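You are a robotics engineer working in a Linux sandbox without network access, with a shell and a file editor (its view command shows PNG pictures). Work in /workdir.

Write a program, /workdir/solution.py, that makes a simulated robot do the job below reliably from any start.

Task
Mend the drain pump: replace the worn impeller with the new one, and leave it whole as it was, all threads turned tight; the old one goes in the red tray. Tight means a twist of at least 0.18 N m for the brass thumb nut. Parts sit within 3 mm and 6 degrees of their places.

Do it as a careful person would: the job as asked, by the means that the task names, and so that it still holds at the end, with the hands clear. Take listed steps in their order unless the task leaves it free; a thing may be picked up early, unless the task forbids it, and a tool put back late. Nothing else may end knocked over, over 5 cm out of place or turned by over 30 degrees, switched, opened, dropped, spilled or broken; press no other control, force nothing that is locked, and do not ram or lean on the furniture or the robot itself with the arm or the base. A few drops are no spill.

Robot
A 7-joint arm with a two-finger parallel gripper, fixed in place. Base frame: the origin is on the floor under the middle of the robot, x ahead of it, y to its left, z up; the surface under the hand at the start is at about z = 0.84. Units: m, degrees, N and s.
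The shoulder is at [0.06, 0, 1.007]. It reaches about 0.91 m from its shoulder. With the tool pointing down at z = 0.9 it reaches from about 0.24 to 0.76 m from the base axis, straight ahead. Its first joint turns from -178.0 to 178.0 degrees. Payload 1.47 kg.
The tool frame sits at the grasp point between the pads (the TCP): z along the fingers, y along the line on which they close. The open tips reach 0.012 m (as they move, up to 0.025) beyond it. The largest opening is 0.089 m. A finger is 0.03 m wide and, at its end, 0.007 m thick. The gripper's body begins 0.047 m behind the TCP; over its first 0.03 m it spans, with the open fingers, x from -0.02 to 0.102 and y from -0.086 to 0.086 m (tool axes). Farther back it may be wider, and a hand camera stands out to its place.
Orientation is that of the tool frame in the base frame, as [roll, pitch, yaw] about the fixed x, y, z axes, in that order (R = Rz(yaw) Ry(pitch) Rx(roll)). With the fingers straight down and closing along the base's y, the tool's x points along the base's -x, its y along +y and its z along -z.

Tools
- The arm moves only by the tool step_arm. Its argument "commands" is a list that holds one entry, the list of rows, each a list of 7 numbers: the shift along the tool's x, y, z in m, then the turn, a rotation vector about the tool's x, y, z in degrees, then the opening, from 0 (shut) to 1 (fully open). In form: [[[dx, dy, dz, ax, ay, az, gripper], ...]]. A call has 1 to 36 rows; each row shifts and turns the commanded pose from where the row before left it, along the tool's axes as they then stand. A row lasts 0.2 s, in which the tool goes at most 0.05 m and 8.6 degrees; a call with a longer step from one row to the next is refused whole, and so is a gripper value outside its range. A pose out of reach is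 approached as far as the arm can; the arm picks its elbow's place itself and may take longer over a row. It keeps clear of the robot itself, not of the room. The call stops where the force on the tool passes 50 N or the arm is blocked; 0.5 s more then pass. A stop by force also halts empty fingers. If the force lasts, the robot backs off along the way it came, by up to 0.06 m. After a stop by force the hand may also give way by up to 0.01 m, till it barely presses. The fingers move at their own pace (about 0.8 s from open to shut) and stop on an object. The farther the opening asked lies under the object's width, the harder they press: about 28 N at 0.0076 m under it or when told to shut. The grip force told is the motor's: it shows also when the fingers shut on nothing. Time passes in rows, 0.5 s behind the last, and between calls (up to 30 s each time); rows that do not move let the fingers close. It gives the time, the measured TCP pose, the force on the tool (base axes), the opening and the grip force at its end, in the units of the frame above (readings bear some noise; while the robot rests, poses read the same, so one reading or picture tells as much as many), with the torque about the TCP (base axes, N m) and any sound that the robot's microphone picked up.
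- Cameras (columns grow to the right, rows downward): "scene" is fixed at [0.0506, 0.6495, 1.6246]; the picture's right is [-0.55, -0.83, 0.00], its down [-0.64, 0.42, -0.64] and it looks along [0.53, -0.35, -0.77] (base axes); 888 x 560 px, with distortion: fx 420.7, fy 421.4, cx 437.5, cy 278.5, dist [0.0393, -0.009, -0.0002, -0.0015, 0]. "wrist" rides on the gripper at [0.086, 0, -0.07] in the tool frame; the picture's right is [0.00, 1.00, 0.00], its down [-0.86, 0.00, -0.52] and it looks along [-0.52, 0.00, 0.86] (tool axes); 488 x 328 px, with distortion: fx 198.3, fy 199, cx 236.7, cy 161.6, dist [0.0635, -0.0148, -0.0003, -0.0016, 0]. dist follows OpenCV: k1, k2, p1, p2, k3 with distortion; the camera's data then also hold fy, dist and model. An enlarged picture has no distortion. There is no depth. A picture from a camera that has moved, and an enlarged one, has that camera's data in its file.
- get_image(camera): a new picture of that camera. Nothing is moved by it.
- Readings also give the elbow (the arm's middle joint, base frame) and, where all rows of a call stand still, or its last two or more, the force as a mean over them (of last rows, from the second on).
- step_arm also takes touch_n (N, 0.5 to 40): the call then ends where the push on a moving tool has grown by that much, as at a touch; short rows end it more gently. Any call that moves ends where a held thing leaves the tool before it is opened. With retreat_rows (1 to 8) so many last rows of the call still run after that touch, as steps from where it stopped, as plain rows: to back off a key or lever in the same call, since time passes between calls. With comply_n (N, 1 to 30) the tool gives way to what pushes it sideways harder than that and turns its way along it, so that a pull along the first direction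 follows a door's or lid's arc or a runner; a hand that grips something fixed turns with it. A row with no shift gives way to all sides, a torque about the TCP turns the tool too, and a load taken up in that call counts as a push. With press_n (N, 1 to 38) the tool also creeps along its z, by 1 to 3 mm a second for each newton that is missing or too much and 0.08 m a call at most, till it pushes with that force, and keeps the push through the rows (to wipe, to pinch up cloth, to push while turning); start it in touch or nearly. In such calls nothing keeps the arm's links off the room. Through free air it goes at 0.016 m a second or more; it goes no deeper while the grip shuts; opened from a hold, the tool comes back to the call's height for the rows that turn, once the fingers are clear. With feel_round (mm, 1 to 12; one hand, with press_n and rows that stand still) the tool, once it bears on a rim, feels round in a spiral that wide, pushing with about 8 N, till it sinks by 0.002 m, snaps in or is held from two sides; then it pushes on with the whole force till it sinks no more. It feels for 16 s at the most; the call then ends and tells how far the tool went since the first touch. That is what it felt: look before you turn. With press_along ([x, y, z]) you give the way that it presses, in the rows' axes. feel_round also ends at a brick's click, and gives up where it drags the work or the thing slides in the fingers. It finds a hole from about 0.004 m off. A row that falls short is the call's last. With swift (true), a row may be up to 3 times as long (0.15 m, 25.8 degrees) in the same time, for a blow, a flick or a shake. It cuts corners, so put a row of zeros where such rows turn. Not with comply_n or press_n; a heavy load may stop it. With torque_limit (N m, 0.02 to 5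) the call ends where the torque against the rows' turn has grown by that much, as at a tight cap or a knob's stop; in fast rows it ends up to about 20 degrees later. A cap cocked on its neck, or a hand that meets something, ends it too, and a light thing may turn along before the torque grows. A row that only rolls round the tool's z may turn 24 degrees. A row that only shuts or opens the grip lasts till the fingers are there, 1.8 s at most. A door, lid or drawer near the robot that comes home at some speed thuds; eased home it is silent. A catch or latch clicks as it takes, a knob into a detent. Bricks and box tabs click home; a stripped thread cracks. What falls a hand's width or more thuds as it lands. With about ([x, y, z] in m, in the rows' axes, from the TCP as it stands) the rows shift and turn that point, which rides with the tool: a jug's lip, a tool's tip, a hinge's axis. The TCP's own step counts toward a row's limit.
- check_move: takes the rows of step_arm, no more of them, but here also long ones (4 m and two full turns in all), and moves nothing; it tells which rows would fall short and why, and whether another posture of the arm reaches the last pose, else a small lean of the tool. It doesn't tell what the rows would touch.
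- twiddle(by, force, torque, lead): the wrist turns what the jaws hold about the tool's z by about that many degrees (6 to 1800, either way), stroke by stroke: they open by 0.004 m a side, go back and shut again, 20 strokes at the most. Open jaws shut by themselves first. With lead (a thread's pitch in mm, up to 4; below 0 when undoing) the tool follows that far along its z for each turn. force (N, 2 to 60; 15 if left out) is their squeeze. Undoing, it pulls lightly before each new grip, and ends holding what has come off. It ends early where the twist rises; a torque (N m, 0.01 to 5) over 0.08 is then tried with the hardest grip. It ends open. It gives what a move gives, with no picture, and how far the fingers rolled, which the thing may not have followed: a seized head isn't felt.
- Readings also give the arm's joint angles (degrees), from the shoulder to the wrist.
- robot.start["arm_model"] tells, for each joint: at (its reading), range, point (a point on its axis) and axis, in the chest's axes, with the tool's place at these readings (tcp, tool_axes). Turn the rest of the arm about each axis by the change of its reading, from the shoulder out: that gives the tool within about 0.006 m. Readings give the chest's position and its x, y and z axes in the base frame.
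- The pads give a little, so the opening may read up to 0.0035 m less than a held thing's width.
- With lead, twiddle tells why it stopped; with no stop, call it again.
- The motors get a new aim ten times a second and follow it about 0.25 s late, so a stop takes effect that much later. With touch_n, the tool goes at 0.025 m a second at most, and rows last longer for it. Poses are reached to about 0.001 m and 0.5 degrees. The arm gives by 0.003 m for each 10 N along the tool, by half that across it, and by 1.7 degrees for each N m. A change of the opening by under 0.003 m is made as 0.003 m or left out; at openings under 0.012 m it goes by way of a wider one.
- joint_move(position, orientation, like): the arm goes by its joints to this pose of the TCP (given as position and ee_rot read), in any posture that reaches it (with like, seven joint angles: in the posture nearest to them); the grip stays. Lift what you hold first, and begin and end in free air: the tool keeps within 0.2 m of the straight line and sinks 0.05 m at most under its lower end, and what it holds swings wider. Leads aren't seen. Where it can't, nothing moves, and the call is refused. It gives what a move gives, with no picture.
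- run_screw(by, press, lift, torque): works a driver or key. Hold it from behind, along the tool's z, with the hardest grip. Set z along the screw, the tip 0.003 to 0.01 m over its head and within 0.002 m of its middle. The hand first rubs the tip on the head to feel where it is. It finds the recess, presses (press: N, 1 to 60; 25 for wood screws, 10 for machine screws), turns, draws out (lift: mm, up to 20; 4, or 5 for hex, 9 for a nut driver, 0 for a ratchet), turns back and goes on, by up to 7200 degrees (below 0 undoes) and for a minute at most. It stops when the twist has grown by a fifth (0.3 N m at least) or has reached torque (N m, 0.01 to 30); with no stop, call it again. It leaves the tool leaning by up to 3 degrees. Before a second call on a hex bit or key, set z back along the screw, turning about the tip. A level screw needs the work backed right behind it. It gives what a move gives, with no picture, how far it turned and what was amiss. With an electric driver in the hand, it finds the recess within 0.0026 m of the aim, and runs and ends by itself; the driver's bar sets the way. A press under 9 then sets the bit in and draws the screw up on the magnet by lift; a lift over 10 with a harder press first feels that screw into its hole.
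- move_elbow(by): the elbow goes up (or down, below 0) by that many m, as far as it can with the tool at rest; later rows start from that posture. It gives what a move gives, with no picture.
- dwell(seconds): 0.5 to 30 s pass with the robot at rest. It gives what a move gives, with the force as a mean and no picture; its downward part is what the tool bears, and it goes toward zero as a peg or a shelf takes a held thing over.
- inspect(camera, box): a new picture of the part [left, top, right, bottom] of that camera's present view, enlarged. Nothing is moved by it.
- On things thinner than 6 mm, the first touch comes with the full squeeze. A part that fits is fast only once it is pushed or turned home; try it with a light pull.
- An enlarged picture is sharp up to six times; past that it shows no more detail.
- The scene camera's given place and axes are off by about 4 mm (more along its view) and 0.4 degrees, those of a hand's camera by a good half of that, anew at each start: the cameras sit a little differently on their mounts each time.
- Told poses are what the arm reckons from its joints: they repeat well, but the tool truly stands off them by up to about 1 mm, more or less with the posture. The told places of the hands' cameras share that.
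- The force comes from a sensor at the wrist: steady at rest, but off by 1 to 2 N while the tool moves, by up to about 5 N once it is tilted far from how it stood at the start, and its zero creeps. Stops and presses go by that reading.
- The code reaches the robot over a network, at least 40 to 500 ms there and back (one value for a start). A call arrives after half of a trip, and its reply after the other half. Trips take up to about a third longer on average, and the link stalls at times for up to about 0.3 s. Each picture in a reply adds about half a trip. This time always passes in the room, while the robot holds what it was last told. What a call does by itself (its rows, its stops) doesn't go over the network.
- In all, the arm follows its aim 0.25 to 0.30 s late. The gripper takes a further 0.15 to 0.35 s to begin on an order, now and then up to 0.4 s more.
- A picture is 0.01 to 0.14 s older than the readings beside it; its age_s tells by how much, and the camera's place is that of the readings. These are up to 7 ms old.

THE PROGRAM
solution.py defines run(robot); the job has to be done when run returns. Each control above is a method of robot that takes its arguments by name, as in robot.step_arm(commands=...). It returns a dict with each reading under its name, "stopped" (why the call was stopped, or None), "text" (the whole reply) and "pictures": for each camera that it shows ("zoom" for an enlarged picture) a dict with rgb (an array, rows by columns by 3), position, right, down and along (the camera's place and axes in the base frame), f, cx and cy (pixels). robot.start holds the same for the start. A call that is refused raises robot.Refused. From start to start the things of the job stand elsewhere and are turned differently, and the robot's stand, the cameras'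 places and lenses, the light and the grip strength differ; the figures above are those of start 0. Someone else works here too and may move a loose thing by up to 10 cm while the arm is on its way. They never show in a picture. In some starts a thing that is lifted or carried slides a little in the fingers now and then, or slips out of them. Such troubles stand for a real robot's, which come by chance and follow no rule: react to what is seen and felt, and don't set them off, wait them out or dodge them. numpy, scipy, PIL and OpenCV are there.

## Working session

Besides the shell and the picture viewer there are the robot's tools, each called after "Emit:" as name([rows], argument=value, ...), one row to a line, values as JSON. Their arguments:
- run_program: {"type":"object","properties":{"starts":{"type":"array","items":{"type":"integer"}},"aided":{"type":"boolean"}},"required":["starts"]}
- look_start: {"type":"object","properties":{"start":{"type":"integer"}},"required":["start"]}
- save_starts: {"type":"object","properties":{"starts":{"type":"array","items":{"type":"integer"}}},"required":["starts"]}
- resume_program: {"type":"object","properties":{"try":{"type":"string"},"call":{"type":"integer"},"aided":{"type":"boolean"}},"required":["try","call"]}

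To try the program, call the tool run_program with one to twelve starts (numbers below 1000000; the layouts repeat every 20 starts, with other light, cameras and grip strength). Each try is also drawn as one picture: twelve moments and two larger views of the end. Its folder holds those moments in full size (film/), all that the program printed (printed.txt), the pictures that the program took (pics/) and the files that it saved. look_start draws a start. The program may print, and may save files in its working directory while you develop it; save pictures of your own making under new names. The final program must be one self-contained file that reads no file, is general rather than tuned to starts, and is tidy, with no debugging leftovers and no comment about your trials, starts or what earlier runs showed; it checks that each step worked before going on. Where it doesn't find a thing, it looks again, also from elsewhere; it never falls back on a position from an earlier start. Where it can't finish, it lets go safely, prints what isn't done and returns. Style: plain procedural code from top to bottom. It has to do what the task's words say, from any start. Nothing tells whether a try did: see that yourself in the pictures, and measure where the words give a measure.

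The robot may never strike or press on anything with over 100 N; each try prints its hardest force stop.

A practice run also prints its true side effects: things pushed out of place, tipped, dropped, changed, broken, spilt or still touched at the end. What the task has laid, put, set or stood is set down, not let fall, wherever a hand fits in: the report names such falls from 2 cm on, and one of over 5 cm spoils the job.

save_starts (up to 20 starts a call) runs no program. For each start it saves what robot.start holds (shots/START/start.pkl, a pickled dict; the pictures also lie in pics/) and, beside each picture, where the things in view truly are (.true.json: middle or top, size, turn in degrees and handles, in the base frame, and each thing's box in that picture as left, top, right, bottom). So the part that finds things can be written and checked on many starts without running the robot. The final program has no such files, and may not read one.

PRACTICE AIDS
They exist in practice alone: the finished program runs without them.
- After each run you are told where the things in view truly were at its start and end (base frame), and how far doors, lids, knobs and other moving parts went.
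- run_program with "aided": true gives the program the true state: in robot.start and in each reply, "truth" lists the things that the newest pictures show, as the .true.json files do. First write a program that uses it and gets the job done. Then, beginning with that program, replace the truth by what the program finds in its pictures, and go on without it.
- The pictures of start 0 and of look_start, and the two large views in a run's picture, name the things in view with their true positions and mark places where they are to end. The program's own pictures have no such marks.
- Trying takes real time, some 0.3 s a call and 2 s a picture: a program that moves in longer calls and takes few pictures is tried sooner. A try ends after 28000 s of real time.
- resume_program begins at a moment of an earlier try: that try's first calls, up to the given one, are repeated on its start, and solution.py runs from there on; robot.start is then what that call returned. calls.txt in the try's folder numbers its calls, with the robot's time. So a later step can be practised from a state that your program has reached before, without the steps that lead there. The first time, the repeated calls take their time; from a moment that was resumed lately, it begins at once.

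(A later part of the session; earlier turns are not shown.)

View /workdir/runs/032_start315/film.png

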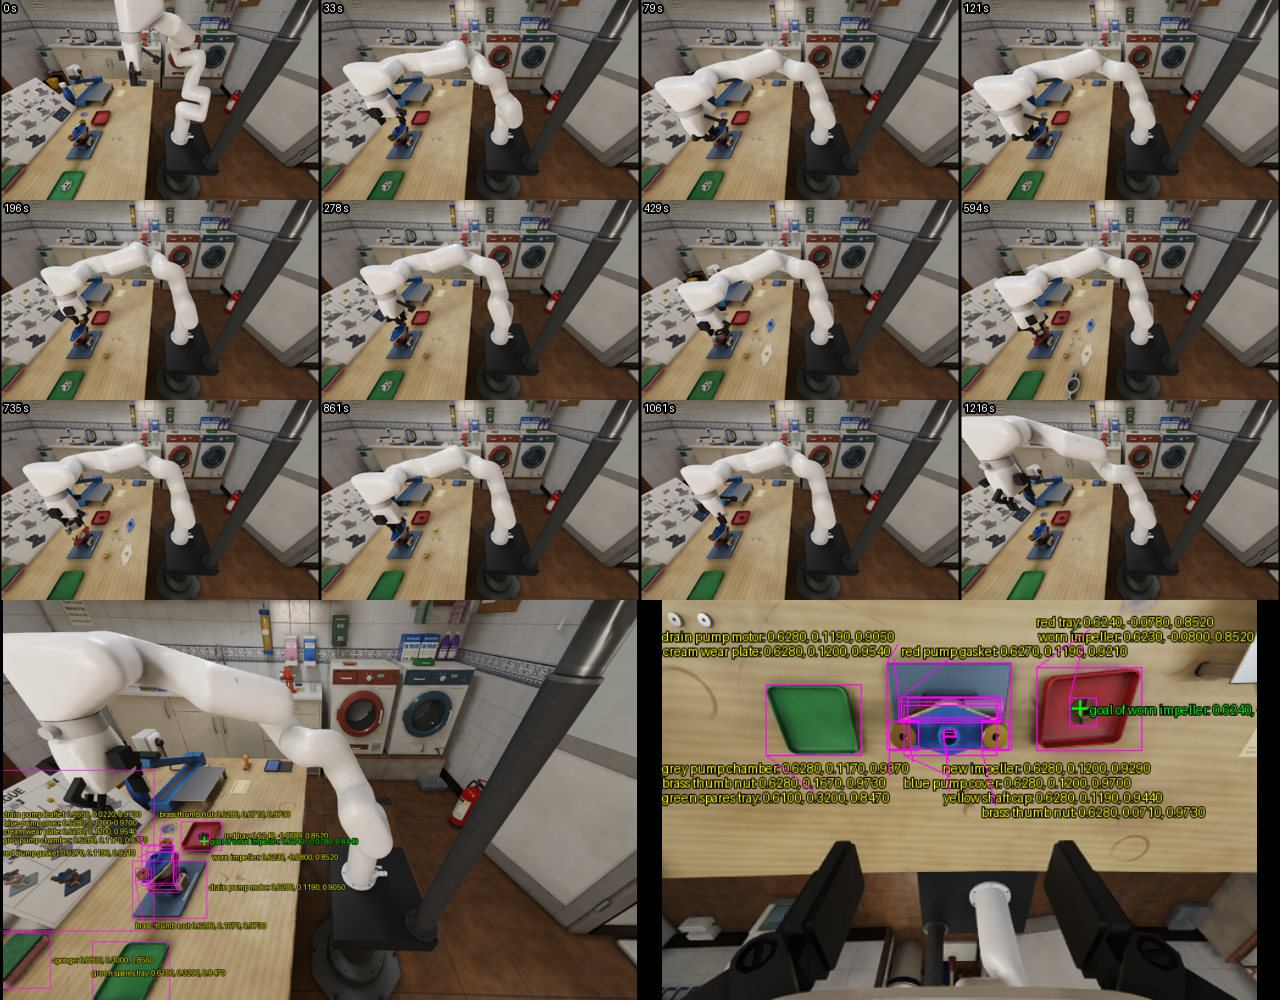

